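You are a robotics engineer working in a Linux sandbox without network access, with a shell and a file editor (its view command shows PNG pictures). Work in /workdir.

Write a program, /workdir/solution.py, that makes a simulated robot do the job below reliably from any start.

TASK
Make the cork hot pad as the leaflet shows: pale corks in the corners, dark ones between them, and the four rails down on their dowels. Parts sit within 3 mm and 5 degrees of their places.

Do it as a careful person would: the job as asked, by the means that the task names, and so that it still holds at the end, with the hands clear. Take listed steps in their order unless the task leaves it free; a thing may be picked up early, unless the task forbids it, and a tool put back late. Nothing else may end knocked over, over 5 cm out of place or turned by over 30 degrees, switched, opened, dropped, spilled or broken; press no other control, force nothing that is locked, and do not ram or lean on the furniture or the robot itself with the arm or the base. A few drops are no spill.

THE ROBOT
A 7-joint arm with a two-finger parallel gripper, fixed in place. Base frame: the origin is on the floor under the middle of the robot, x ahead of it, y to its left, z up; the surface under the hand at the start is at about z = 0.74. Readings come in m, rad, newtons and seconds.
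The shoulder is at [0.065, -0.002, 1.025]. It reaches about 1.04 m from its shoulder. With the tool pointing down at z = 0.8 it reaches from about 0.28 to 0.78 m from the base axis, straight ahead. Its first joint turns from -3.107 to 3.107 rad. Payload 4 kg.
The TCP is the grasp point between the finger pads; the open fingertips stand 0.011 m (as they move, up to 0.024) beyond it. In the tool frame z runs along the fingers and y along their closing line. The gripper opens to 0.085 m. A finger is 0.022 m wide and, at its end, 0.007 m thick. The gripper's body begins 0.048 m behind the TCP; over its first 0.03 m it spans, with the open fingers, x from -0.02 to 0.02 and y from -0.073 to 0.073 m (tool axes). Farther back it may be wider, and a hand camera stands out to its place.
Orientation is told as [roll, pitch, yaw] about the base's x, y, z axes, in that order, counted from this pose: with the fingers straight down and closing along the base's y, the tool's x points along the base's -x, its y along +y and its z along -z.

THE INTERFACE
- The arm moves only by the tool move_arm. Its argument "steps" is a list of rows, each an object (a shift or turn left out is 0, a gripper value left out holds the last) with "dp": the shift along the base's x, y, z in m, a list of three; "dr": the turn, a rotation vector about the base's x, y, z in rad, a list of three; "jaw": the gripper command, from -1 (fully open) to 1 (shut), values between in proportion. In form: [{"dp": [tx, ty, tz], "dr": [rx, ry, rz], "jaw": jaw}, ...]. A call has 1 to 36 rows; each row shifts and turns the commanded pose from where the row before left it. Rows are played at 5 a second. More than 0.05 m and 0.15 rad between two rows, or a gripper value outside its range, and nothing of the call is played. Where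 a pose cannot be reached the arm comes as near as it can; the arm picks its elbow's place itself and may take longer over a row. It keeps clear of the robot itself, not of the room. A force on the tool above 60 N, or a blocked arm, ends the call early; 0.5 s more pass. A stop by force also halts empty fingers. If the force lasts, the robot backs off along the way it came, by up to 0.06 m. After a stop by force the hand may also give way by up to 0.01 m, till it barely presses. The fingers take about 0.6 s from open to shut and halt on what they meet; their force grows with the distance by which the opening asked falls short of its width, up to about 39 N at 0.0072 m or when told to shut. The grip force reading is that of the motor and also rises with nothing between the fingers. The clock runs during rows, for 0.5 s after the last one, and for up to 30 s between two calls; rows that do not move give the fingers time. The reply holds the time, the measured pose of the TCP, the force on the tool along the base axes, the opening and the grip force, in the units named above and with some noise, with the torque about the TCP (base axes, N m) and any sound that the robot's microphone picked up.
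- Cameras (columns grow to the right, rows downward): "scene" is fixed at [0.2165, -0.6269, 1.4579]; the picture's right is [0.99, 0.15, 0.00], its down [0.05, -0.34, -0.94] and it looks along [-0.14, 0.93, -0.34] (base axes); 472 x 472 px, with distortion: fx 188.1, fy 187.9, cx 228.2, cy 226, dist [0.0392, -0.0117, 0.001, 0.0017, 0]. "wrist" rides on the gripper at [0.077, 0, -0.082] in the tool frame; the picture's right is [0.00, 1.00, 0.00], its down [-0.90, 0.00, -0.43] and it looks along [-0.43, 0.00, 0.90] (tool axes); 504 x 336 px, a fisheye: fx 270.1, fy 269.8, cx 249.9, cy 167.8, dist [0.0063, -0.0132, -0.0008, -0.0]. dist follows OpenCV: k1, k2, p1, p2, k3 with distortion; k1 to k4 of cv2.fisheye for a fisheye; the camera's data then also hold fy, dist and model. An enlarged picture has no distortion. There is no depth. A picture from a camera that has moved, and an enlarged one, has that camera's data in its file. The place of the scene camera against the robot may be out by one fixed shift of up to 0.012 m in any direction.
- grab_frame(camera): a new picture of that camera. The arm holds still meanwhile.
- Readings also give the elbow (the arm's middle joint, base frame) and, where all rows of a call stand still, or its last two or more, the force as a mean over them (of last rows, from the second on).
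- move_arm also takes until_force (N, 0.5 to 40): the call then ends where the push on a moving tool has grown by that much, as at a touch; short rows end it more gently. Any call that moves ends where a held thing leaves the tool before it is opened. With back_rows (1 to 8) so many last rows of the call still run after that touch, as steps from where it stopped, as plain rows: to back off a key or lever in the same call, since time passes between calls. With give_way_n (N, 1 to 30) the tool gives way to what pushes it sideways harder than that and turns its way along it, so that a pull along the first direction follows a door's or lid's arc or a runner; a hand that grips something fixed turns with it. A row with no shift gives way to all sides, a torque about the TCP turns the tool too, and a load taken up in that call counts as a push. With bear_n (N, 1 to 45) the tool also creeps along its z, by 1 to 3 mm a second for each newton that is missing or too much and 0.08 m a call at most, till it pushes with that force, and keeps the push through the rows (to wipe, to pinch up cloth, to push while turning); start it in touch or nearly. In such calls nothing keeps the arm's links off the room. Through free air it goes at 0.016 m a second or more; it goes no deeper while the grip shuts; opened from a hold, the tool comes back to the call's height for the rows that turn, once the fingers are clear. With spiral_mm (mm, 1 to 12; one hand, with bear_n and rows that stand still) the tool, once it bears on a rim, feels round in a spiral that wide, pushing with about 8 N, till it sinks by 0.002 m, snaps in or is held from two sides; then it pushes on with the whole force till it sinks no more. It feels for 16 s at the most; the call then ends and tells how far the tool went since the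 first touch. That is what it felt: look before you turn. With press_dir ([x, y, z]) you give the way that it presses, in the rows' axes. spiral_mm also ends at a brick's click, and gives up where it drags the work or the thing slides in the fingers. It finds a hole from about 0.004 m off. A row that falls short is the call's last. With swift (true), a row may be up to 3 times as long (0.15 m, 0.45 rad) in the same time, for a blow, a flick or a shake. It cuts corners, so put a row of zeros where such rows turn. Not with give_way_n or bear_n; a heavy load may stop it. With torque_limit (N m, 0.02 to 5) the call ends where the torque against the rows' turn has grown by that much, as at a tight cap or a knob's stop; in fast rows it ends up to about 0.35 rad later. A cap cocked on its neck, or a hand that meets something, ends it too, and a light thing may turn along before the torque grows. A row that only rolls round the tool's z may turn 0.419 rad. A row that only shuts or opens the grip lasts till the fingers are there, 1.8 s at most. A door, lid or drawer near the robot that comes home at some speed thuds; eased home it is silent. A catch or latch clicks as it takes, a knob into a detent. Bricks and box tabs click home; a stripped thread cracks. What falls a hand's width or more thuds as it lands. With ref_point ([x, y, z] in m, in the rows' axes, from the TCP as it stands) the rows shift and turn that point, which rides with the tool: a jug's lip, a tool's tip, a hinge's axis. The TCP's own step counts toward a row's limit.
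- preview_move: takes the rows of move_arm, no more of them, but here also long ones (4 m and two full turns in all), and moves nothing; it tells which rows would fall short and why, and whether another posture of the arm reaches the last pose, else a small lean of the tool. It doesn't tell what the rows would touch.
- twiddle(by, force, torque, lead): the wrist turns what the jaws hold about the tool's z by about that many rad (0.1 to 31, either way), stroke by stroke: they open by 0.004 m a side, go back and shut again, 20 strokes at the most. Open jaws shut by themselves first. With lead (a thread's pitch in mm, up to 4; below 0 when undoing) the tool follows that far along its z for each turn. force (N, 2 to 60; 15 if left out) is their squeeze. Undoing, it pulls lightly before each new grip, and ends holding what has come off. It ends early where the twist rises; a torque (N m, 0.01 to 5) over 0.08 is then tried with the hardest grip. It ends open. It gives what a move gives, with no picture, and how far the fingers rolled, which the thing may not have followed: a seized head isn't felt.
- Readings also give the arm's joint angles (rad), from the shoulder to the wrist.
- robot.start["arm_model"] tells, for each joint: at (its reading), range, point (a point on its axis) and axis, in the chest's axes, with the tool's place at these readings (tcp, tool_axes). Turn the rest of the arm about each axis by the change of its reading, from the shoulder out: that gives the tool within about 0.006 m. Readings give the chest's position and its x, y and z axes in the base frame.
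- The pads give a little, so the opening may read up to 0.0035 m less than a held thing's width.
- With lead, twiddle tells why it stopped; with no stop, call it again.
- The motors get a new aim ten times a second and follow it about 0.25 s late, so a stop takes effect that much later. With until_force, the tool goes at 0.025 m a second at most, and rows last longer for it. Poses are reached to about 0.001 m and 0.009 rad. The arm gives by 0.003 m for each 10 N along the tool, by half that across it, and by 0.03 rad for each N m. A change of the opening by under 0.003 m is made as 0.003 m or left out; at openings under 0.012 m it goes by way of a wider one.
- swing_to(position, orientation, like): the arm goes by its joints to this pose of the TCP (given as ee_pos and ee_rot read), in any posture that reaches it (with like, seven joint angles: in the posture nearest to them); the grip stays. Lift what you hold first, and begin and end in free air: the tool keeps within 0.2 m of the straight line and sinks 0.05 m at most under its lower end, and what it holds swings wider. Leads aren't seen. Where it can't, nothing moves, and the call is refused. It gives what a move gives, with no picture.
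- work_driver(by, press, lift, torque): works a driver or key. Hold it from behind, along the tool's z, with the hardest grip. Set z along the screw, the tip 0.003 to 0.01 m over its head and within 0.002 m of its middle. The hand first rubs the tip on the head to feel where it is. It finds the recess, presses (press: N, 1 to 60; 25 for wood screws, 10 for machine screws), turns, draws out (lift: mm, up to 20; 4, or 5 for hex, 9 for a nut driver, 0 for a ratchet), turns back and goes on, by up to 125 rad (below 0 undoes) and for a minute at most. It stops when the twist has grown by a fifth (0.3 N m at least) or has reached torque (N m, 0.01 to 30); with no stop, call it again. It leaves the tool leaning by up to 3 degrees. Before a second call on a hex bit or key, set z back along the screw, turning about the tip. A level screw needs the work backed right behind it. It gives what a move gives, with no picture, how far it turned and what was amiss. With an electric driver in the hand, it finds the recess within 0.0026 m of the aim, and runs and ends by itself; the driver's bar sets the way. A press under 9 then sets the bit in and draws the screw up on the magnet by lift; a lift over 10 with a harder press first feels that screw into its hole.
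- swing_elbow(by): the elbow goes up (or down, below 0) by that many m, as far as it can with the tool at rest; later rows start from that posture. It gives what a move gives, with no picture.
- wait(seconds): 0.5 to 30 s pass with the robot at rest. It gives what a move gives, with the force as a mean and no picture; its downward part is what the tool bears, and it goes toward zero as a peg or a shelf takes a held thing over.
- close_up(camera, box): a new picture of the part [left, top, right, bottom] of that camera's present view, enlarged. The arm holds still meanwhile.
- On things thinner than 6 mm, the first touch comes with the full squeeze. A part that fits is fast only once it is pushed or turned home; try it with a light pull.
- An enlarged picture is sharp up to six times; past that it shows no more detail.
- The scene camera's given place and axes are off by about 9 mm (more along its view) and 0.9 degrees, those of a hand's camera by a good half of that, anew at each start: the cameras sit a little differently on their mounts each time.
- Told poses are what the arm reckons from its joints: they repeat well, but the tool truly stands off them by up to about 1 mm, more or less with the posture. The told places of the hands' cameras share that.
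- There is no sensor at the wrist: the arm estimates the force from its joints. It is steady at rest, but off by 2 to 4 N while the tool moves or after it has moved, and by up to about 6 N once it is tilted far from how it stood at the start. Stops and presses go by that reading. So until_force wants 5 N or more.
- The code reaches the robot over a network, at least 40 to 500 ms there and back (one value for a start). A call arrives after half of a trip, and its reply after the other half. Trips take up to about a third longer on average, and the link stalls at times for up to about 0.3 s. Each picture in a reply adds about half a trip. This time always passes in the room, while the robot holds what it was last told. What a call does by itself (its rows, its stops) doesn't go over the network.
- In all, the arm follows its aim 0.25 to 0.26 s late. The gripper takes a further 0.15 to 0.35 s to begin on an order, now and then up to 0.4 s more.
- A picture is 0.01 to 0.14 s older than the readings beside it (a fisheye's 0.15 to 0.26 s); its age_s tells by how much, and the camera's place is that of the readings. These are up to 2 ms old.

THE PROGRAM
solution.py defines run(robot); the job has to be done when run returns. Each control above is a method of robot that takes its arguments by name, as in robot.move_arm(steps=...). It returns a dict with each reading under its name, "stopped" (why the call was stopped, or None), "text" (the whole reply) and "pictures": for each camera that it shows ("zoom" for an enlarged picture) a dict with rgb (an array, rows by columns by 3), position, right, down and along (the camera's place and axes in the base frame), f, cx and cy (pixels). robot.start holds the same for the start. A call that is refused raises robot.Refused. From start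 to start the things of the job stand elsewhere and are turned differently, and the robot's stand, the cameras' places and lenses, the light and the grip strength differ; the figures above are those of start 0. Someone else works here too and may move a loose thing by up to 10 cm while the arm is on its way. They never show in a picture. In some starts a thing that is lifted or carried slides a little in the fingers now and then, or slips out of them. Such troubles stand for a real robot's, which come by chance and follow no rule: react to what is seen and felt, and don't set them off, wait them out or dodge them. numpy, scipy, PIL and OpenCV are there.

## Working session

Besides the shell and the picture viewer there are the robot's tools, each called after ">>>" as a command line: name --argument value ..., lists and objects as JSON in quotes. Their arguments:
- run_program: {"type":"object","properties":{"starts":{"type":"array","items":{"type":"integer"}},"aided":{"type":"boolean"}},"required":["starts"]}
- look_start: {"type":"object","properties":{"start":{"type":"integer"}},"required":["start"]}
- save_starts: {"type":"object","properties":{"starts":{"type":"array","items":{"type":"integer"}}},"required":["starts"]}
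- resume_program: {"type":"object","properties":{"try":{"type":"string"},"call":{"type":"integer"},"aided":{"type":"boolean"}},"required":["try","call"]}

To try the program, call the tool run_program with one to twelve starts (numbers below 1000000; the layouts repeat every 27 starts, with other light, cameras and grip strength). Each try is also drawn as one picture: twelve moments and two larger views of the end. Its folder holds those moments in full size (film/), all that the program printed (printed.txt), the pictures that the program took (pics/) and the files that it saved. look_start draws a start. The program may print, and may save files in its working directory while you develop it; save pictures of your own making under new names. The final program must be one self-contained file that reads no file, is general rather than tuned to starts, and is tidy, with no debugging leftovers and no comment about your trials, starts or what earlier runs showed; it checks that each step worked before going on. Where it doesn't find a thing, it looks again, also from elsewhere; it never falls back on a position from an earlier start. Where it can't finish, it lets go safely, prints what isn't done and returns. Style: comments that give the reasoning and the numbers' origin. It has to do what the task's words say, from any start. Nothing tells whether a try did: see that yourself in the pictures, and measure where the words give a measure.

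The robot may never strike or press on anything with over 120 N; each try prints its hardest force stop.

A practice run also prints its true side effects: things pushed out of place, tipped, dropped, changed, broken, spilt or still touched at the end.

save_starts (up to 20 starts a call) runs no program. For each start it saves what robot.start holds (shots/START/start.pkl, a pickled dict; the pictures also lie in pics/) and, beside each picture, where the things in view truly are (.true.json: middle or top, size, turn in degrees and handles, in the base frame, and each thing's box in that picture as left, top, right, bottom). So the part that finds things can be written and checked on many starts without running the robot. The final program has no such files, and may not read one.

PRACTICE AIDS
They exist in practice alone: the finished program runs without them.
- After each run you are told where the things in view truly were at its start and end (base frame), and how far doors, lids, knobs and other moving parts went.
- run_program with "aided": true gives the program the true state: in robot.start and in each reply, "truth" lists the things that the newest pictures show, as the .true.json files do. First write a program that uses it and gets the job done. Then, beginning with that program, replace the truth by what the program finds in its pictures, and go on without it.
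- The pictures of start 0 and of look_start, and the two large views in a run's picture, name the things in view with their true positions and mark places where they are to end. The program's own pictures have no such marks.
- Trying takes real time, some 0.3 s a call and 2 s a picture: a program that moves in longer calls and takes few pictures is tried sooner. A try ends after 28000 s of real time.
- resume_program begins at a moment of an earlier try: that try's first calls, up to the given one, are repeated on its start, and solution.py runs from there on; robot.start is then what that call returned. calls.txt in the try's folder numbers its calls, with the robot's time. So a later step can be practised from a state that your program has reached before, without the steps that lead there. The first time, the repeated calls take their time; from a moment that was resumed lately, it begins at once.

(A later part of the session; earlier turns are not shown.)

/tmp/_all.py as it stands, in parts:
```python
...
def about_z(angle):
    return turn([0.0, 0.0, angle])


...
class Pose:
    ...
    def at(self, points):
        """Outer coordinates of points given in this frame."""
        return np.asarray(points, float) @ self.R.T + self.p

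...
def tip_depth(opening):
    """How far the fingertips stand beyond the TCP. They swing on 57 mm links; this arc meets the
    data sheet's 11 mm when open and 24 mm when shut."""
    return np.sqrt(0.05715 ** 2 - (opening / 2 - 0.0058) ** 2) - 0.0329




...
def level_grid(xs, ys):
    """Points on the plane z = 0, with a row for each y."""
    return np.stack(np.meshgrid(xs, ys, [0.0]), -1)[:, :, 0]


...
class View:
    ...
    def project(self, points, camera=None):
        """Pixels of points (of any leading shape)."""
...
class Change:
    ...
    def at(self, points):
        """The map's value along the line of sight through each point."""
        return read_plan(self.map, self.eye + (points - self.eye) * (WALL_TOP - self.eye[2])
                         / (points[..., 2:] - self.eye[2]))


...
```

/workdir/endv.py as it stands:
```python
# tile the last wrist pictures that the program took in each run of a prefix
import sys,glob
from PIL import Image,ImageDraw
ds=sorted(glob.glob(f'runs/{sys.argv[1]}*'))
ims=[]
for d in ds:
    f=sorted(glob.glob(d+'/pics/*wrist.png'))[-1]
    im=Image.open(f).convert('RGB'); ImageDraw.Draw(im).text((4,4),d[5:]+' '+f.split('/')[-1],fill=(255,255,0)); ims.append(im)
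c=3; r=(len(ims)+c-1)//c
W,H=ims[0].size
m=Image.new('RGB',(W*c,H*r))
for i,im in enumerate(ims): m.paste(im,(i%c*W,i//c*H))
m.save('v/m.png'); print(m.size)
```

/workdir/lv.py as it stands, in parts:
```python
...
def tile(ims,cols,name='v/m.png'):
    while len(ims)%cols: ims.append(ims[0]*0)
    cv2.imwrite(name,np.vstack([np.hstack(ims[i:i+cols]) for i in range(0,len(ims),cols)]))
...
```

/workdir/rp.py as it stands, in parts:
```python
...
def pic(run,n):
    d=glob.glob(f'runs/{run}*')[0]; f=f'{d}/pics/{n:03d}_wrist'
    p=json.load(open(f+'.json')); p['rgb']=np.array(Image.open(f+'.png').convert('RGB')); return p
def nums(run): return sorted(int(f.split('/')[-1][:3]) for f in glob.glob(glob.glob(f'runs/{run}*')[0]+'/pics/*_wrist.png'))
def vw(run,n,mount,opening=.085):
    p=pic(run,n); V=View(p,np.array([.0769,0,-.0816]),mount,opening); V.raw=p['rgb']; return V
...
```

>>> run_program --starts '[151,152,153,154,155,156,157,158,159,160,161,162]'

```text
start 151: the program ran to its end; ended at 953 s after 559 calls; force stops 0; side effects: none; picture: runs/041_start151/film.png
truly, at the start (base frame, m): hot pad base middle [0.488, 0.431, 0.754], turned -42.0 degrees; frame rail middle [0.408, 0.319, 0.748], turned -40.0 degrees; frame rail middle [0.369, 0.258, 0.748], turned -47.0 degrees; frame rail middle [0.183, 0.591, 0.748], turned 62.0 degrees; frame rail middle [0.819, 0.233, 0.748], turned 21.0 degrees; pale wine cork middle [0.669, 0.278, 0.751], turned -40.0 degrees; pale wine cork middle [0.322, 0.507, 0.751], turned -44.0 degrees; pale wine cork middle [0.34, 0.676, 0.751], turned -10.0 degrees; pale wine cork middle [0.691, 0.17, 0.751], turned -51.0 degrees; pale wine cork middle [0.204, 0.472, 0.751], turned -67.0 degrees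; pale wine cork middle [0.275, 0.431, 0.751], turned -61.0 degrees; pale wine cork middle [0.404, 0.599, 0.751], turned -29.0 degrees; pale wine cork middle [0.575, 0.257, 0.751], turned -50.0 degrees; dark wine cork middle [0.731, 0.285, 0.751], turned -44.0 degrees; dark wine cork middle [0.388, 0.538, 0.751], turned -36.0 degrees; dark wine cork middle [0.237, 0.394, 0.751], turned -46.0 degrees
truly, at the end (base frame, m): hot pad base middle [0.486, 0.432, 0.754], turned -42.0 degrees; frame rail middle [0.434, 0.36, 0.758], turned -42.0 degrees; frame rail middle [0.539, 0.504, 0.758], turned -42.0 degrees; frame rail middle [0.415, 0.485, 0.758], turned 48.0 degrees; frame rail middle [0.558, 0.379, 0.758], turned 48.0 degrees; pale wine cork middle [0.55, 0.426, 0.761], turned -42.0 degrees; pale wine cork middle [0.474, 0.495, 0.761], turned -42.0 degrees; pale wine cork middle [0.481, 0.348, 0.761], turned -42.0 degrees; pale wine cork middle [0.498, 0.369, 0.761], turned -42.0 degrees; pale wine cork middle [0.404, 0.42, 0.761], turned -42.0 degrees; pale wine cork middle [0.421, 0.439, 0.761], turned -42.0 degrees; pale wine cork middle [0.491, 0.514, 0.761], turned -43.0 degrees; pale wine cork middle [0.568, 0.445, 0.761], turned -42.0 degrees; dark wine cork middle [0.515, 0.406, 0.761], turned -132.0 degrees; dark wine cork middle [0.458, 0.458, 0.761], turned 47.0 degrees; dark wine cork middle [0.511, 0.478, 0.761], turned -132.0 degrees
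The hot pad is assembled.

start 152: the program ran to its end; ended at 892 s after 568 calls; force stops 0; side effects: none; picture: runs/041_start152/film.png
truly, at the start (base frame, m): hot pad base middle [0.472, 0.472, 0.754], turned -45.0 degrees; frame rail middle [0.362, 0.355, 0.748], turned -46.0 degrees; frame rail middle [0.327, 0.279, 0.748], turned -42.0 degrees; frame rail middle [0.188, 0.689, 0.748], turned 64.0 degrees; frame rail middle [0.65, 0.152, 0.748], turned 35.0 degrees; pale wine cork middle [0.734, 0.39, 0.751], turned -59.0 degrees; pale wine cork middle [0.292, 0.547, 0.751], turned 114.0 degrees; pale wine cork middle [0.372, 0.704, 0.751], turned -61.0 degrees; pale wine cork middle [0.456, 0.168, 0.751], turned -35.0 degrees; pale wine cork middle [0.209, 0.452, 0.751], turned -47.0 degrees; pale wine cork middle [0.247, 0.383, 0.751], turned -42.0 degrees; pale wine cork middle [0.392, 0.619, 0.751], turned -41.0 degrees; pale wine cork middle [0.543, 0.315, 0.751], turned -64.0 degrees; dark wine cork middle [0.679, 0.346, 0.751], turned -66.0 degrees; dark wine cork middle [0.424, 0.652, 0.751], turned -47.0 degrees; dark wine cork middle [0.275, 0.481, 0.751], turned -78.0 degrees
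truly, at the end (base frame, m): hot pad base middle [0.47, 0.469, 0.754], turned -44.0 degrees; frame rail middle [0.416, 0.4, 0.758], turned -44.0 degrees; frame rail middle [0.526, 0.539, 0.758], turned -44.0 degrees; frame rail middle [0.54, 0.414, 0.758], turned 46.0 degrees; frame rail middle [0.401, 0.524, 0.758], turned 46.0 degrees; pale wine cork middle [0.48, 0.405, 0.761], turned -44.0 degrees; pale wine cork middle [0.461, 0.534, 0.761], turned 136.0 degrees; pale wine cork middle [0.462, 0.387, 0.761], turned -44.0 degrees; pale wine cork middle [0.534, 0.46, 0.761], turned -44.0 degrees; pale wine cork middle [0.388, 0.459, 0.761], turned -45.0 degrees; pale wine cork middle [0.406, 0.478, 0.761], turned -45.0 degrees; pale wine cork middle [0.478, 0.552, 0.761], turned -44.0 degrees; pale wine cork middle [0.553, 0.479, 0.761], turned -44.0 degrees; dark wine cork middle [0.516, 0.497, 0.761], turned -135.0 degrees; dark wine cork middle [0.497, 0.516, 0.761], turned -134.0 degrees; dark wine cork middle [0.425, 0.514, 0.761], turned -134.0 degrees
Drawing the base 7 mm nearer, to reach the seat of a rail.
The hot pad is assembled.

start 153: the program ran to its end; ended at 854 s after 549 calls; force stops 0; side effects: none; picture: runs/041_start153/film.png
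truly, at the start (base frame, m): hot pad base middle [0.463, 0.438, 0.754], turned -40.0 degrees; frame rail middle [0.34, 0.362, 0.748], turned -45.0 degrees; frame rail middle [0.281, 0.295, 0.748], turned -62.0 degrees; frame rail middle [0.2, 0.675, 0.748], turned 37.0 degrees; frame rail middle [0.709, 0.194, 0.748], turned 75.0 degrees; pale wine cork middle [0.627, 0.246, 0.751], turned -123.0 degrees; pale wine cork middle [0.291, 0.497, 0.751], turned -27.0 degrees; pale wine cork middle [0.336, 0.7, 0.751], turned -144.0 degrees; pale wine cork middle [0.541, 0.154, 0.751], turned -71.0 degrees; pale wine cork middle [0.201, 0.581, 0.751], turned -40.0 degrees; pale wine cork middle [0.238, 0.456, 0.751], turned -32.0 degrees; pale wine cork middle [0.376, 0.63, 0.751], turned -22.0 degrees; pale wine cork middle [0.392, 0.218, 0.751], turned -60.0 degrees; dark wine cork middle [0.716, 0.339, 0.751], turned -81.0 degrees; dark wine cork middle [0.3, 0.559, 0.751], turned -60.0 degrees; dark wine cork middle [0.154, 0.477, 0.751], turned -170.0 degrees
truly, at the end (base frame, m): hot pad base middle [0.463, 0.438, 0.754], turned -40.0 degrees; frame rail middle [0.413, 0.364, 0.758], turned -40.0 degrees; frame rail middle [0.389, 0.488, 0.758], turned -129.0 degrees; frame rail middle [0.512, 0.513, 0.758], turned -40.0 degrees; frame rail middle [0.537, 0.389, 0.758], turned 51.0 degrees; pale wine cork middle [0.544, 0.455, 0.761], turned -39.0 degrees; pale wine cork middle [0.447, 0.501, 0.761], turned -39.0 degrees; pale wine cork middle [0.461, 0.355, 0.761], turned 140.0 degrees; pale wine cork middle [0.528, 0.435, 0.761], turned -40.0 degrees; pale wine cork middle [0.478, 0.376, 0.761], turned -39.0 degrees; pale wine cork middle [0.398, 0.442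, 0.761], turned -39.0 degrees; pale wine cork middle [0.464, 0.521, 0.761], turned -40.0 degrees; pale wine cork middle [0.381, 0.422, 0.761], turned -39.0 degrees; dark wine cork middle [0.513, 0.399, 0.761], turned -130.0 degrees; dark wine cork middle [0.434, 0.463, 0.761], turned -130.0 degrees; dark wine cork middle [0.494, 0.415, 0.761], turned -130.0 degrees
The hot pad is assembled.

start 154: the program ran to its end; ended at 431 s after 220 calls; force stops 0; side effects: ct pale4 on the floor; picture: runs/041_start154/film.png
truly, at the start (base frame, m): hot pad base middle [0.44, 0.359, 0.754], turned -45.0 degrees; frame rail middle [0.322, 0.272, 0.748], turned -54.0 degrees; frame rail middle [0.3, 0.198, 0.748], turned -57.0 degrees; frame rail middle [0.163, 0.612, 0.748], turned 42.0 degrees; frame rail middle [0.644, 0.084, 0.748], turned 65.0 degrees; pale wine cork middle [0.669, 0.294, 0.751], turned -70.0 degrees; pale wine cork middle [0.287, 0.43, 0.751], turned -105.0 degrees; pale wine cork middle [0.317, 0.613, 0.751], turned -7.0 degrees; pale wine cork middle [0.446, 0.099, 0.751], turned -29.0 degrees; pale wine cork middle [0.18, 0.358, 0.751], turned -39.0 degrees; pale wine cork middle [0.224, 0.508, 0.751], turned -35.0 degrees; pale wine cork middle [0.382, 0.57, 0.751], turned -41.0 degrees; pale wine cork middle [0.509, 0.216, 0.751], turned -55.0 degrees; dark wine cork middle [0.704, 0.216, 0.751], turned 127.0 degrees; dark wine cork middle [0.333, 0.487, 0.751], turned -9.0 degrees; dark wine cork middle [0.115, 0.445, 0.751], turned -74.0 degrees
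truly, at the end (base frame, m): hot pad base middle [0.44, 0.358, 0.754], turned -45.0 degrees; frame rail middle [0.322, 0.272, 0.748], turned -54.0 degrees; frame rail middle [0.3, 0.198, 0.748], turned -57.0 degrees; frame rail middle [0.163, 0.612, 0.748], turned 42.0 degrees; frame rail middle [0.644, 0.084, 0.748], turned 65.0 degrees; pale wine cork middle [0.523, 0.367, 0.761], turned -45.0 degrees; pale wine cork middle [0.449, 0.44, 0.761], turned -45.0 degrees; pale wine cork middle [0.376, 0.368, 0.761], turned -45.0 degrees; pale wine cork middle [0.358, 0.348, 0.761], turned -45.0 degrees; pale wine cork middle [0.431, 0.421, 0.761], turned -45.0 degrees; pale wine cork middle [0.449, 0.294, 0.761], turned -45.0 degrees; pale wine cork middle [0.504, 0.348, 0.761], turned -45.0 degrees; dark wine cork middle [0.333, 0.487, 0.751], turned -9.0 degrees; dark wine cork middle [0.115, 0.445, 0.751], turned -74.0 degrees; dark wine cork middle [0.549, 0.166, 0.751], turned 141.0 degrees; dark wine cork middle [0.462, 0.17, 0.751], turned -20.0 degrees
Not finished: no pale cork could be found and taken. Still missing: 8 x dark cork, 1 x pale cork, 4 x rail

start 155: the program ran to its end; ended at 960 s after 592 calls; force stops 0; side effects: none; picture: runs/041_start155/film.png
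truly, at the start (base frame, m): hot pad base middle [0.411, 0.397, 0.754], turned -38.0 degrees; frame rail middle [0.303, 0.291, 0.748], turned 135.0 degrees; frame rail middle [0.191, 0.286, 0.748], turned -43.0 degrees; frame rail middle [0.209, 0.722, 0.748], turned 63.0 degrees; frame rail middle [0.654, 0.134, 0.748], turned 15.0 degrees; pale wine cork middle [0.675, 0.303, 0.751], turned -17.0 degrees; pale wine cork middle [0.243, 0.459, 0.751], turned -70.0 degrees; pale wine cork middle [0.281, 0.648, 0.751], turned -61.0 degrees; pale wine cork middle [0.381, 0.102, 0.751], turned -46.0 degrees; pale wine cork middle [0.193, 0.511, 0.751], turned -41.0 degrees; pale wine cork middle [0.171, 0.43, 0.751], turned -34.0 degrees; pale wine cork middle [0.35, 0.575, 0.751], turned -46.0 degrees; pale wine cork middle [0.479, 0.225, 0.751], turned -45.0 degrees; dark wine cork middle [0.585, 0.214, 0.751], turned -145.0 degrees; dark wine cork middle [0.295, 0.493, 0.751], turned -12.0 degrees; dark wine cork middle [0.117, 0.572, 0.751], turned 71.0 degrees
truly, at the end (base frame, m): hot pad base middle [0.412, 0.396, 0.754], turned -37.0 degrees; frame rail middle [0.366, 0.32, 0.758], turned 143.0 degrees; frame rail middle [0.458, 0.472, 0.758], turned -37.0 degrees; frame rail middle [0.488, 0.35, 0.758], turned 53.0 degrees; frame rail middle [0.337, 0.442, 0.758], turned 53.0 degrees; pale wine cork middle [0.494, 0.416, 0.761], turned -37.0 degrees; pale wine cork middle [0.41, 0.478, 0.761], turned -37.0 degrees; pale wine cork middle [0.416, 0.312, 0.761], turned -37.0 degrees; pale wine cork middle [0.478, 0.395, 0.761], turned -37.0 degrees; pale wine cork middle [0.395, 0.457, 0.761], turned -37.0 degrees; pale wine cork middle [0.348, 0.395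, 0.761], turned -37.0 degrees; pale wine cork middle [0.431, 0.332, 0.761], turned -37.0 degrees; pale wine cork middle [0.333, 0.375, 0.761], turned -37.0 degrees; dark wine cork middle [0.434, 0.445, 0.761], turned -127.0 degrees; dark wine cork middle [0.382, 0.419, 0.761], turned 53.0 degrees; dark wine cork middle [0.443, 0.372, 0.761], turned 54.0 degrees
The hot pad is assembled.

start 156: the program ran to its end; ended at 1167 s after 640 calls; force stops 0; side effects: none; picture: runs/041_start156/film.png
truly, at the start (base frame, m): hot pad base middle [0.405, 0.411, 0.754], turned -34.0 degrees; frame rail middle [0.298, 0.301, 0.748], turned -51.0 degrees; frame rail middle [0.219, 0.301, 0.748], turned -39.0 degrees; frame rail middle [0.071, 0.573, 0.748], turned 74.0 degrees; frame rail middle [0.696, 0.17, 0.748], turned 42.0 degrees; pale wine cork middle [0.597, 0.205, 0.751], turned -63.0 degrees; pale wine cork middle [0.227, 0.481, 0.751], turned -34.0 degrees; pale wine cork middle [0.311, 0.662, 0.751], turned 125.0 degrees; pale wine cork middle [0.433, 0.095, 0.751], turned -143.0 degrees; pale wine cork middle [0.174, 0.536, 0.751], turned -42.0 degrees; pale wine cork middle [0.149, 0.413, 0.751], turned -36.0 degrees; pale wine cork middle [0.307, 0.551, 0.751], turned -44.0 degrees; pale wine cork middle [0.474, 0.216, 0.751], turned -61.0 degrees; dark wine cork middle [0.663, 0.247, 0.751], turned -61.0 degrees; dark wine cork middle [0.274, 0.512, 0.751], turned 123.0 degrees; dark wine cork middle [0.201, 0.426, 0.751], turned -35.0 degrees
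truly, at the end (base frame, m): hot pad base middle [0.407, 0.413, 0.754], turned -33.0 degrees; frame rail middle [0.366, 0.334, 0.758], turned -33.0 degrees; frame rail middle [0.448, 0.491, 0.758], turned -33.0 degrees; frame rail middle [0.486, 0.372, 0.758], turned 57.0 degrees; frame rail middle [0.328, 0.454, 0.758], turned 57.0 degrees; pale wine cork middle [0.486, 0.438, 0.761], turned -33.0 degrees; pale wine cork middle [0.4, 0.495, 0.761], turned -33.0 degrees; pale wine cork middle [0.472, 0.416, 0.761], turned 147.0 degrees; pale wine cork middle [0.429, 0.351, 0.761], turned 147.0 degrees; pale wine cork middle [0.385, 0.474, 0.761], turned -33.0 degrees; pale wine cork middle [0.342, 0.408, 0.761], turned -33.0 degrees; pale wine cork middle [0.415, 0.329, 0.761], turned -33.0 degrees; pale wine cork middle [0.328, 0.387, 0.761], turned -33.0 degrees; dark wine cork middle [0.441, 0.392, 0.761], turned -123.0 degrees; dark wine cork middle [0.375, 0.435, 0.761], turned 57.0 degrees; dark wine cork middle [0.353, 0.449, 0.761], turned -123.0 degrees
A pale cork has slipped out of the fingers.
A pale cork has slipped out of the fingers.
A rail has slipped out of the fingers.
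The hot pad is assembled.

start 157: the program ran to its end; ended at 922 s after 597 calls; force stops 0; side effects: none; picture: runs/041_start157/film.png
truly, at the start (base frame, m): hot pad base middle [0.418, 0.363, 0.754], turned -41.0 degrees; frame rail middle [0.337, 0.24, 0.748], turned -48.0 degrees; frame rail middle [0.265, 0.232, 0.748], turned -38.0 degrees; frame rail middle [0.122, 0.56, 0.748], turned 68.0 degrees; frame rail middle [0.62, 0.078, 0.748], turned 59.0 degrees; pale wine cork middle [0.63, 0.187, 0.751], turned -48.0 degrees; pale wine cork middle [0.253, 0.44, 0.751], turned -13.0 degrees; pale wine cork middle [0.324, 0.595, 0.751], turned -63.0 degrees; pale wine cork middle [0.537, 0.097, 0.751], turned 20.0 degrees; pale wine cork middle [0.204, 0.493, 0.751], turned -41.0 degrees; pale wine cork middle [0.233, 0.343, 0.751], turned -45.0 degrees; pale wine cork middle [0.356, 0.52, 0.751], turned -51.0 degrees; pale wine cork middle [0.499, 0.198, 0.751], turned -103.0 degrees; dark wine cork middle [0.66, 0.238, 0.751], turned -47.0 degrees; dark wine cork middle [0.314, 0.473, 0.751], turned -26.0 degrees; dark wine cork middle [0.193, 0.412, 0.751], turned 126.0 degrees
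truly, at the end (base frame, m): hot pad base middle [0.419, 0.363, 0.754], turned -41.0 degrees; frame rail middle [0.368, 0.29, 0.758], turned -41.0 degrees; frame rail middle [0.469, 0.436, 0.758], turned -41.0 degrees; frame rail middle [0.492, 0.312, 0.758], turned 50.0 degrees; frame rail middle [0.346, 0.414, 0.758], turned 50.0 degrees; pale wine cork middle [0.416, 0.281, 0.761], turned -40.0 degrees; pale wine cork middle [0.422, 0.446, 0.761], turned -41.0 degrees; pale wine cork middle [0.337, 0.348, 0.761], turned -40.0 degrees; pale wine cork middle [0.433, 0.3, 0.761], turned -41.0 degrees; pale wine cork middle [0.355, 0.367, 0.761], turned -40.0 degrees; pale wine cork middle [0.405, 0.426, 0.761], turned -40.0 degrees; pale wine cork middle [0.499, 0.378, 0.761], turned -41.0 degrees; pale wine cork middle [0.483, 0.359, 0.761], turned -41.0 degrees; dark wine cork middle [0.463, 0.394, 0.761], turned -131.0 degrees; dark wine cork middle [0.389, 0.389, 0.761], turned 49.0 degrees; dark wine cork middle [0.371, 0.405, 0.761], turned 49.0 degrees
A pale cork has slipped out of the fingers.
A rail has slid in the fingers.
The hot pad is assembled.

start 158: the program ran to its end; ended at 1210 s after 719 calls; force stops 0; side effects: none; picture: runs/041_start158/film.png
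truly, at the start (base frame, m): hot pad base middle [0.545, 0.476, 0.754], turned -48.0 degrees; frame rail middle [0.447, 0.375, 0.748], turned -40.0 degrees; frame rail middle [0.441, 0.293, 0.748], turned -59.0 degrees; frame rail middle [0.295, 0.681, 0.748], turned 50.0 degrees; frame rail middle [0.683, 0.161, 0.748], turned 38.0 degrees; pale wine cork middle [0.709, 0.313, 0.751], turned -175.0 degrees; pale wine cork middle [0.39, 0.533, 0.751], turned -73.0 degrees; pale wine cork middle [0.411, 0.693, 0.751], turned -4.0 degrees; pale wine cork middle [0.539, 0.149, 0.751], turned -55.0 degrees; pale wine cork middle [0.309, 0.611, 0.751], turned -22.0 degrees; pale wine cork middle [0.306, 0.375, 0.751], turned -44.0 degrees; pale wine cork middle [0.464, 0.603, 0.751], turned -43.0 degrees; pale wine cork middle [0.607, 0.302, 0.751], turned -60.0 degrees; dark wine cork middle [0.782, 0.38, 0.751], turned -66.0 degrees; dark wine cork middle [0.416, 0.59, 0.751], turned -37.0 degrees; dark wine cork middle [0.248, 0.44, 0.751], turned -48.0 degrees
truly, at the end (base frame, m): hot pad base middle [0.502, 0.439, 0.754], turned -49.0 degrees; frame rail middle [0.442, 0.373, 0.758], turned -49.0 degrees; frame rail middle [0.437, 0.499, 0.758], turned -138.0 degrees; frame rail middle [0.567, 0.378, 0.758], turned 41.0 degrees; frame rail middle [0.562, 0.504, 0.758], turned -49.0 degrees; pale wine cork middle [0.566, 0.425, 0.761], turned 132.0 degrees; pale wine cork middle [0.498, 0.502, 0.761], turned -49.0 degrees; pale wine cork middle [0.489, 0.356, 0.761], turned -48.0 degrees; pale wine cork middle [0.508, 0.373, 0.761], turned -49.0 degrees; pale wine cork middle [0.42, 0.435, 0.761], turned -49.0 degrees; pale wine cork middle [0.439, 0.452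, 0.761], turned -49.0 degrees; pale wine cork middle [0.517, 0.52, 0.761], turned -49.0 degrees; pale wine cork middle [0.586, 0.442, 0.761], turned -49.0 degrees; dark wine cork middle [0.546, 0.39, 0.761], turned -139.0 degrees; dark wine cork middle [0.477, 0.469, 0.761], turned 41.0 degrees; dark wine cork middle [0.534, 0.483, 0.761], turned 41.0 degrees
Drawing the base 59 mm nearer, to reach the seat of a rail.
Drawing the base 5 mm nearer, to reach the seat of a rail.
A rail has slipped out of the fingers.
A rail has slid in the fingers.
A rail has slipped out of the fingers.
The hot pad is assembled.

start 159: the program ran to its end; ended at 880 s after 559 calls; force stops 0; side effects: none; picture: runs/041_start159/film.png
truly, at the start (base frame, m): hot pad base middle [0.5, 0.422, 0.754], turned -46.0 degrees; frame rail middle [0.382, 0.334, 0.748], turned -43.0 degrees; frame rail middle [0.345, 0.285, 0.748], turned -36.0 degrees; frame rail middle [0.264, 0.677, 0.748], turned 20.0 degrees; frame rail middle [0.728, 0.179, 0.748], turned 57.0 degrees; pale wine cork middle [0.682, 0.256, 0.751], turned -67.0 degrees; pale wine cork middle [0.319, 0.506, 0.751], turned -51.0 degrees; pale wine cork middle [0.397, 0.669, 0.751], turned -29.0 degrees; pale wine cork middle [0.506, 0.123, 0.751], turned -24.0 degrees; pale wine cork middle [0.287, 0.567, 0.751], turned -34.0 degrees; pale wine cork middle [0.288, 0.442, 0.751], turned -26.0 degrees; pale wine cork middle [0.486, 0.66, 0.751], turned 50.0 degrees; pale wine cork middle [0.584, 0.281, 0.751], turned -30.0 degrees; dark wine cork middle [0.725, 0.327, 0.751], turned -67.0 degrees; dark wine cork middle [0.45, 0.6, 0.751], turned -22.0 degrees; dark wine cork middle [0.212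, 0.507, 0.751], turned -39.0 degrees
truly, at the end (base frame, m): hot pad base middle [0.5, 0.422, 0.754], turned -46.0 degrees; frame rail middle [0.443, 0.354, 0.758], turned -46.0 degrees; frame rail middle [0.557, 0.491, 0.758], turned -46.0 degrees; frame rail middle [0.431, 0.479, 0.758], turned 44.0 degrees; frame rail middle [0.568, 0.365, 0.758], turned 44.0 degrees; pale wine cork middle [0.582, 0.43, 0.761], turned -45.0 degrees; pale wine cork middle [0.509, 0.504, 0.761], turned -46.0 degrees; pale wine cork middle [0.508, 0.358, 0.761], turned -46.0 degrees; pale wine cork middle [0.563, 0.412, 0.761], turned -45.0 degrees; pale wine cork middle [0.435, 0.432, 0.761], turned -46.0 degrees; pale wine cork middle [0.49, 0.487, 0.761], turned -46.0 degrees; pale wine cork middle [0.489, 0.34, 0.761], turned 134.0 degrees; pale wine cork middle [0.417, 0.414, 0.761], turned -46.0 degrees; dark wine cork middle [0.526, 0.394, 0.761], turned -136.0 degrees; dark wine cork middle [0.454, 0.468, 0.761], turned 44.0 degrees; dark wine cork middle [0.528, 0.467, 0.761], turned 44.0 degrees
The hot pad is assembled.

start 160: the program ran to its end; ended at 921 s after 578 calls; force stops 0; side effects: none; picture: runs/041_start160/film.png
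truly, at the start (base frame, m): hot pad base middle [0.561, 0.392, 0.754], turned -46.0 degrees; frame rail middle [0.448, 0.285, 0.748], turned -46.0 degrees; frame rail middle [0.317, 0.335, 0.748], turned -45.0 degrees; frame rail middle [0.322, 0.69, 0.748], turned 51.0 degrees; frame rail middle [0.788, 0.144, 0.748], turned 48.0 degrees; pale wine cork middle [0.736, 0.204, 0.751], turned -77.0 degrees; pale wine cork middle [0.381, 0.485, 0.751], turned -70.0 degrees; pale wine cork middle [0.387, 0.629, 0.751], turned -37.0 degrees; pale wine cork middle [0.518, 0.141, 0.751], turned -27.0 degrees; pale wine cork middle [0.326, 0.532, 0.751], turned -37.0 degrees; pale wine cork middle [0.335, 0.439, 0.751], turned -7.0 degrees; pale wine cork middle [0.522, 0.551, 0.751], turned -55.0 degrees; pale wine cork middle [0.619, 0.224, 0.751], turned -40.0 degrees; dark wine cork middle [0.782, 0.26, 0.751], turned -71.0 degrees; dark wine cork middle [0.478, 0.511, 0.751], turned -33.0 degrees; dark wine cork middle [0.219, 0.455, 0.751], turned 56.0 degrees
truly, at the end (base frame, m): hot pad base middle [0.554, 0.386, 0.754], turned -45.0 degrees; frame rail middle [0.498, 0.318, 0.758], turned -45.0 degrees; frame rail middle [0.61, 0.455, 0.758], turned -46.0 degrees; frame rail middle [0.623, 0.33, 0.758], turned 45.0 degrees; frame rail middle [0.485, 0.443, 0.758], turned 45.0 degrees; pale wine cork middle [0.618, 0.377, 0.761], turned -45.0 degrees; pale wine cork middle [0.545, 0.451, 0.761], turned -46.0 degrees; pale wine cork middle [0.544, 0.305, 0.761], turned -45.0 degrees; pale wine cork middle [0.562, 0.323, 0.761], turned -45.0 degrees; pale wine cork middle [0.471, 0.379, 0.761], turned -46.0 degrees; pale wine cork middle [0.49, 0.396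, 0.761], turned -46.0 degrees; pale wine cork middle [0.563, 0.469, 0.761], turned -45.0 degrees; pale wine cork middle [0.635, 0.396, 0.761], turned -45.0 degrees; dark wine cork middle [0.6, 0.342, 0.761], turned -135.0 degrees; dark wine cork middle [0.528, 0.414, 0.761], turned 45.0 degrees; dark wine cork middle [0.582, 0.359, 0.761], turned 44.0 degrees
Drawing the base 13 mm nearer, to reach the seat of a rail.
The hot pad is assembled.

start 161: the program ran to its end; ended at 942 s after 547 calls; force stops 0; side effects: none; picture: runs/041_start161/film.png
truly, at the start (base frame, m): hot pad base middle [0.537, 0.331, 0.754], turned -48.0 degrees; frame rail middle [0.427, 0.227, 0.748], turned -42.0 degrees; frame rail middle [0.33, 0.23, 0.748], turned -55.0 degrees; frame rail middle [0.311, 0.568, 0.748], turned 31.0 degrees; frame rail middle [0.714, 0.041, 0.748], turned 48.0 degrees; pale wine cork middle [0.723, 0.153, 0.751], turned -42.0 degrees; pale wine cork middle [0.367, 0.393, 0.751], turned -65.0 degrees; pale wine cork middle [0.414, 0.567, 0.751], turned -52.0 degrees; pale wine cork middle [0.502, 0.108, 0.751], turned -33.0 degrees; pale wine cork middle [0.325, 0.467, 0.751], turned -16.0 degrees; pale wine cork middle [0.342, 0.324, 0.751], turned -22.0 degrees; pale wine cork middle [0.499, 0.517, 0.751], turned -43.0 degrees; pale wine cork middle [0.606, 0.178, 0.751], turned -49.0 degrees; dark wine cork middle [0.783, 0.206, 0.751], turned -91.0 degrees; dark wine cork middle [0.407, 0.432, 0.751], turned -62.0 degrees; dark wine cork middle [0.273, 0.371, 0.751], turned -14.0 degrees
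truly, at the end (base frame, m): hot pad base middle [0.537, 0.33, 0.754], turned -48.0 degrees; frame rail middle [0.478, 0.263, 0.758], turned -48.0 degrees; frame rail middle [0.471, 0.39, 0.758], turned -138.0 degrees; frame rail middle [0.596, 0.396, 0.758], turned -48.0 degrees; frame rail middle [0.603, 0.271, 0.758], turned 42.0 degrees; pale wine cork middle [0.6, 0.317, 0.761], turned -48.0 degrees; pale wine cork middle [0.549, 0.411, 0.761], turned -48.0 degrees; pale wine cork middle [0.53, 0.394, 0.761], turned -47.0 degrees; pale wine cork middle [0.543, 0.264, 0.761], turned -48.0 degrees; pale wine cork middle [0.454, 0.325, 0.761], turned -47.0 degrees; pale wine cork middle [0.473, 0.342, 0.761], turned -48.0 degrees; pale wine cork middle [0.524, 0.247, 0.761], turned -48.0 degrees; pale wine cork middle [0.618, 0.335, 0.761], turned -47.0 degrees; dark wine cork middle [0.563, 0.302, 0.761], turned -138.0 degrees; dark wine cork middle [0.511, 0.358, 0.761], turned -138.0 degrees; dark wine cork middle [0.567, 0.374, 0.761], turned 42.0 degrees
The hot pad is assembled.

start 162: the program ran to its end; ended at 1269 s after 632 calls; force stops 0; side effects: none; picture: runs/041_start162/film.png
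truly, at the start (base frame, m): hot pad base middle [0.488, 0.484, 0.754], turned -46.0 degrees; frame rail middle [0.386, 0.347, 0.748], turned -42.0 degrees; frame rail middle [0.348, 0.308, 0.748], turned 146.0 degrees; frame rail middle [0.174, 0.683, 0.748], turned 68.0 degrees; frame rail middle [0.638, 0.128, 0.748], turned -137.0 degrees; pale wine cork middle [0.648, 0.285, 0.751], turned -95.0 degrees; pale wine cork middle [0.3, 0.545, 0.751], turned -101.0 degrees; pale wine cork middle [0.369, 0.728, 0.751], turned 72.0 degrees; pale wine cork middle [0.442, 0.213, 0.751], turned -20.0 degrees; pale wine cork middle [0.27, 0.601, 0.751], turned -29.0 degrees; pale wine cork middle [0.219, 0.444, 0.751], turned -65.0 degrees; pale wine cork middle [0.382, 0.655, 0.751], turned -44.0 degrees; pale wine cork middle [0.53, 0.297, 0.751], turned -52.0 degrees; dark wine cork middle [0.674, 0.356, 0.751], turned -45.0 degrees; dark wine cork middle [0.363, 0.572, 0.751], turned 138.0 degrees; dark wine cork middle [0.228, 0.566, 0.751], turned -10.0 degrees
truly, at the end (base frame, m): hot pad base middle [0.471, 0.467, 0.754], turned -46.0 degrees; frame rail middle [0.414, 0.399, 0.758], turned -46.0 degrees; frame rail middle [0.539, 0.411, 0.758], turned -136.0 degrees; frame rail middle [0.403, 0.524, 0.758], turned 44.0 degrees; frame rail middle [0.527, 0.536, 0.758], turned 134.0 degrees; pale wine cork middle [0.536, 0.457, 0.761], turned -46.0 degrees; pale wine cork middle [0.463, 0.531, 0.761], turned -46.0 degrees; pale wine cork middle [0.461, 0.385, 0.761], turned 135.0 degrees; pale wine cork middle [0.481, 0.403, 0.761], turned -46.0 degrees; pale wine cork middle [0.407, 0.477, 0.761], turned -46.0 degrees; pale wine cork middle [0.389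, 0.459, 0.761], turned -46.0 degrees; pale wine cork middle [0.481, 0.549, 0.761], turned -46.0 degrees; pale wine cork middle [0.554, 0.475, 0.761], turned -46.0 degrees; dark wine cork middle [0.516, 0.494, 0.761], turned 44.0 degrees; dark wine cork middle [0.443, 0.496, 0.761], turned -136.0 degrees; dark wine cork middle [0.498, 0.439, 0.761], turned 44.0 degrees
Drawing the base 27 mm nearer, to reach the seat of a rail.
A rail has slid in the fingers.
A rail has slipped out of the fingers.
The hot pad is assembled.
```

```bash
cd /workdir && ls runs/041_start154/pics | grep png | tr '\n' ' '; echo; sed -n 1,220p runs/041_start154/calls.txt | awk '{printf "%s:%s:%s ", $1,$2,substr($4,1,1)}'; cat rp.py | head -40
```

```text
000_scene.png 000_wrist.png 001_wrist.png 005_wrist.png 007_wrist.png 010_wrist.png 012_wrist.png 015_wrist.png 017_wrist.png 021_wrist.png 023_wrist.png 026_wrist.png 028_wrist.png 031_wrist.png 033_wrist.png 036_wrist.png 038_wrist.png 041_wrist.png 043_wrist.png 051_wrist.png 054_wrist.png 056_wrist.png 064_wrist.png 077_wrist.png 079_wrist.png 082_wrist.png 089_wrist.png 102_wrist.png 104_wrist.png 106_wrist.png 109_wrist.png 111_wrist.png 118_wrist.png 130_wrist.png 132_wrist.png 135_wrist.png 142_wrist.png 153_wrist.png 155_wrist.png 158_wrist.png 164_wrist.png 176_wrist.png 178_wrist.png 180_wrist.png 187_wrist.png 198_wrist.png 200_wrist.png 202_wrist.png 209_wrist.png 220_wrist.png 222_wrist.png 225_wrist.png 227_wrist.png 229_wrist.png 231_wrist.png 233_wrist.png 237_wrist.png 239_wrist.png 241_wrist.png 243_wrist.png 245_wrist.png 248_wrist.png 250_wrist.png 252_wrist.png 254_wrist.png 256_wrist.png 
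1:0.2:g 2:4.6:s 3:6.1:m 4:6.5:g 5:10.8:m 6:11.1:g 7:13.1:m 8:13.4:g 9:17.7:m 10:18.0:g 11:20.2:m 12:20.6:g 13:22.6:m 14:23.0:g 15:29.4:m 16:31.4:s 17:31.8:g 18:33.8:m 19:34.1:g 20:36.5:m 21:36.9:g 22:40.7:m 23:41.1:g 24:45.2:m 25:45.6:g 26:49.5:m 27:49.9:g 28:53.7:m 29:54.0:g 30:57.5:m 31:57.9:g 32:63.7:m 33:64.0:g 34:66.4:m 35:66.8:g 36:70.9:m 37:71.9:m 38:74.5:m 39:75.9:m 40:79.8:m 41:80.1:g 42:82.5:m 43:82.8:g 44:86.4:m 45:86.8:g 46:89.1:m 47:91.5:m 48:93.8:m 49:95.5:m 50:98.5:m 51:98.8:g 52:100.1:m 53:102.2:m 54:104.5:m 55:106.2:m 56:109.8:m 57:110.9:m 58:113.4:m 59:114.7:m 60:118.6:m 61:118.9:g 62:121.3:m 63:121.7:g 64:125.4:m 65:125.7:g 66:128.1:m 67:130.5:m 68:132.8:m 69:134.4:m 70:137.5:m 71:137.8:g 72:139.1:m 73:141.1:m 74:143.1:m 75:144.8:m 76:148.4:m 77:149.5:m 78:152.3:m 79:153.6:m 80:157.4:m 81:157.8:g 82:160.2:m 83:160.6:g 84:164.1:m 85:164.4:g 86:167.1:m 87:167.5:g 88:172.0:m 89:172.3:g 90:174.7:m 91:177.1:m 92:179.6:m 93:181.2:m 94:184.7:m 95:185.2:g 96:186.4:m 97:188.5:m 98:190.5:m 99:192.2:m 100:195.8:m 101:196.9:m 102:199.7:m 103:200.9:m 104:204.8:m 105:205.1:g 106:207.6:m 107:207.9:g 108:210.5:m 109:210.8:g 110:213.2:m 111:215.6:m 112:218.1:m 113:219.8:m 114:223.3:m 115:223.6:g 116:225.0:m 117:227.0:m 118:229.3:m 119:230.9:m 120:234.6:m 121:235.6:m 122:238.1:m 123:239.4:m 124:243.2:m 125:243.5:g 126:246.0:m 127:246.3:g 128:249.2:m 129:249.5:g 130:251.8:m 131:254.2:m 132:256.5:m 133:258.1:m 134:260.8:m 135:261.2:g 136:262.4:m 137:264.4:m 138:266.5:m 139:268.1:m 140:271.8:m 141:272.9:m 142:275.6:m 143:276.9:m 144:280.8:m 145:281.1:g 146:283.5:m 147:283.9:g 148:286.2:m 149:286.6:g 150:288.8:m 151:291.2:m 152:293.5:m 153:295.1:m 154:297.6:m 155:298.0:g 156:299.3:m 157:301.3:m 158:303.4:m 159:305.0:m 160:308.7:m 161:309.7:m 162:312.4:m 163:313.6:m 164:317.5:m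 165:317.8:g 166:320.3:m 167:320.6:g 168:324.0:m 169:324.3:g 170:326.5:m 171:329.0:m 172:331.7:m 173:333.4:m 174:337.0:m 175:337.4:g 176:338.6:m 177:340.7:m 178:343.0:m 179:344.6:m 180:348.2:m 181:349.3:m 182:352.0:m 183:353.2:m 184:357.1:m 185:357.4:g 186:359.8:m 187:360.2:g 188:364.5:m 189:364.9:g 190:368.5:m 191:368.8:g 192:372.5:m 193:372.8:g 194:376.2:m 195:376.6:g 196:379.9:m 197:380.3:g 198:386.2:m 199:387.6:s 200:387.9:g 201:391.6:m 202:391.9:g 203:395.7:m 204:396.0:g 205:399.6:m 206:399.9:g 207:403.2:m 208:403.5:g 209:409.6:m 210:409.9:g 211:413.9:m 212:414.2:g 213:418.0:m 214:418.4:g 215:422.0:m 216:422.4:g 217:425.7:m 218:426.1:g 219:429.2:m 220:430.6:m # rebuild the bench of a run without a log from its saved pictures
from lv import *
import json
from PIL import Image
def pic(run,n):
    d=glob.glob(f'runs/{run}*')[0]; f=f'{d}/pics/{n:03d}_wrist'
    p=json.load(open(f+'.json')); p['rgb']=np.array(Image.open(f+'.png').convert('RGB')); return p
def nums(run): return sorted(int(f.split('/')[-1][:3]) for f in glob.glob(glob.glob(f'runs/{run}*')[0]+'/pics/*_wrist.png'))
def vw(run,n,mount,opening=.085):
    p=pic(run,n); V=View(p,np.array([.0769,0,-.0816]),mount,opening); V.raw=p['rgb']; return V
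def rebuild(run,start,guess,first=3,count=8):
    N=nums(run)
    class R: pass
    R.start=pickle.load(open(f'shots/{start%27}/start.pkl','rb'))
    b=Bench(None,Arm(R)); views=[vw(run,n,np.zeros(6)) for n in N[first:first+count]]
    b.mount,b.base,sup=calibrate(views,guess); print("support",min(sup),mm(b.base.p),np.degrees(b.base.yaw))
    sv=[vw(run,n,b.mount) for n in N[first+count:first+count+5]]
    for v in sv: b.note_parts(v)
    b.find_room(views+sv); return b,views+sv
```

View /workdir/runs/041_start154/film.png

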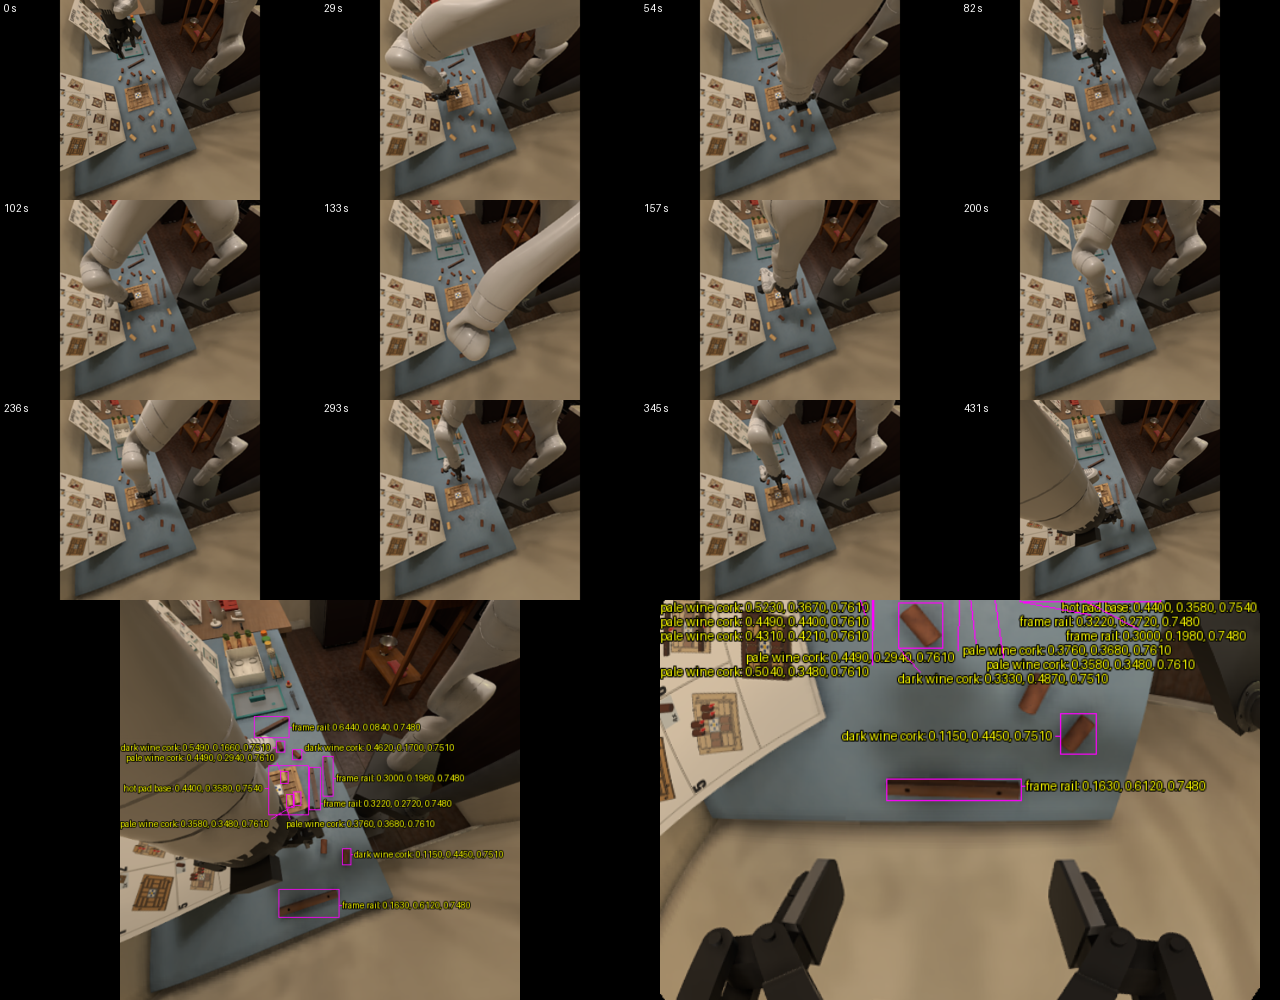

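```bash
cd /workdir && cat > t44.py <<'E'
from rp import *
run='041_start154'; ims=[]
for n in nums(run):
    V=vw(run,n,np.zeros(6)); c=np.array([.18,.358,.751]); u=V.project(c[None])[0]
    if 5<u[0]<499 and 5<u[1]<331:
        g=level_grid(np.arange(-.1,.1,.001),np.arange(.1,-.1,-.001))@about_z(np.radians(-45)).T+c
        im=cv2.remap(V.raw[...,::-1].copy(),V.project(g).astype(np.float32),None,cv2.INTER_LINEAR)
        cv2.drawMarker(im,(100,100),(0,255,0),cv2.MARKER_CROSS,6); ims.append(cv2.putText(im,str(n),(3,14),0,.5,(0,255,255)))
print(len(ims)); tile(ims[:32],8)
E
python3 t44.py
```

```text
52
```

View /workdir/v/m.png

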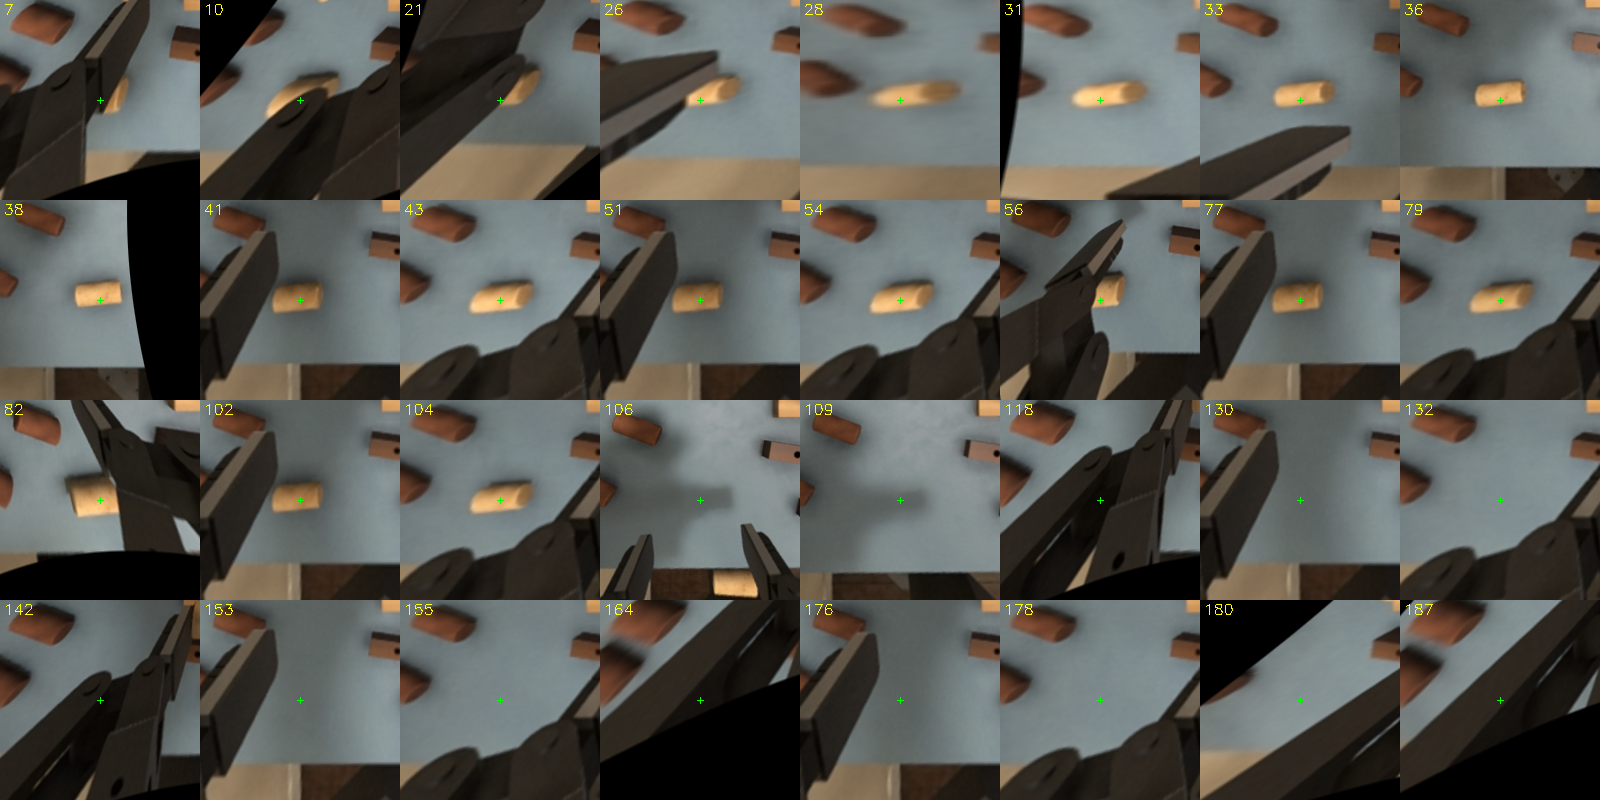

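```bash
cd /workdir && python3 - <<'E'
from rp import *
for n in (104,106):
    V=vw('041_start154',n,np.zeros(6)); print(n,'tcp',V.tool.p.round(3).tolist(),'tip over table',mm(V.tool.at([0,0,tip_depth(.061)])[2]-.74))
cv2.imwrite('v/n.png',np.hstack([pic('041_start154',n)['rgb'][...,::-1] for n in (104,106,109)]))
E
python3 endv.py 041
```

```text
104 tcp [0.472, 0.261, 0.929] tip over table 171.1
106 tcp [0.18, 0.358, 0.822] tip over table 63.4
(1512, 1344)
```

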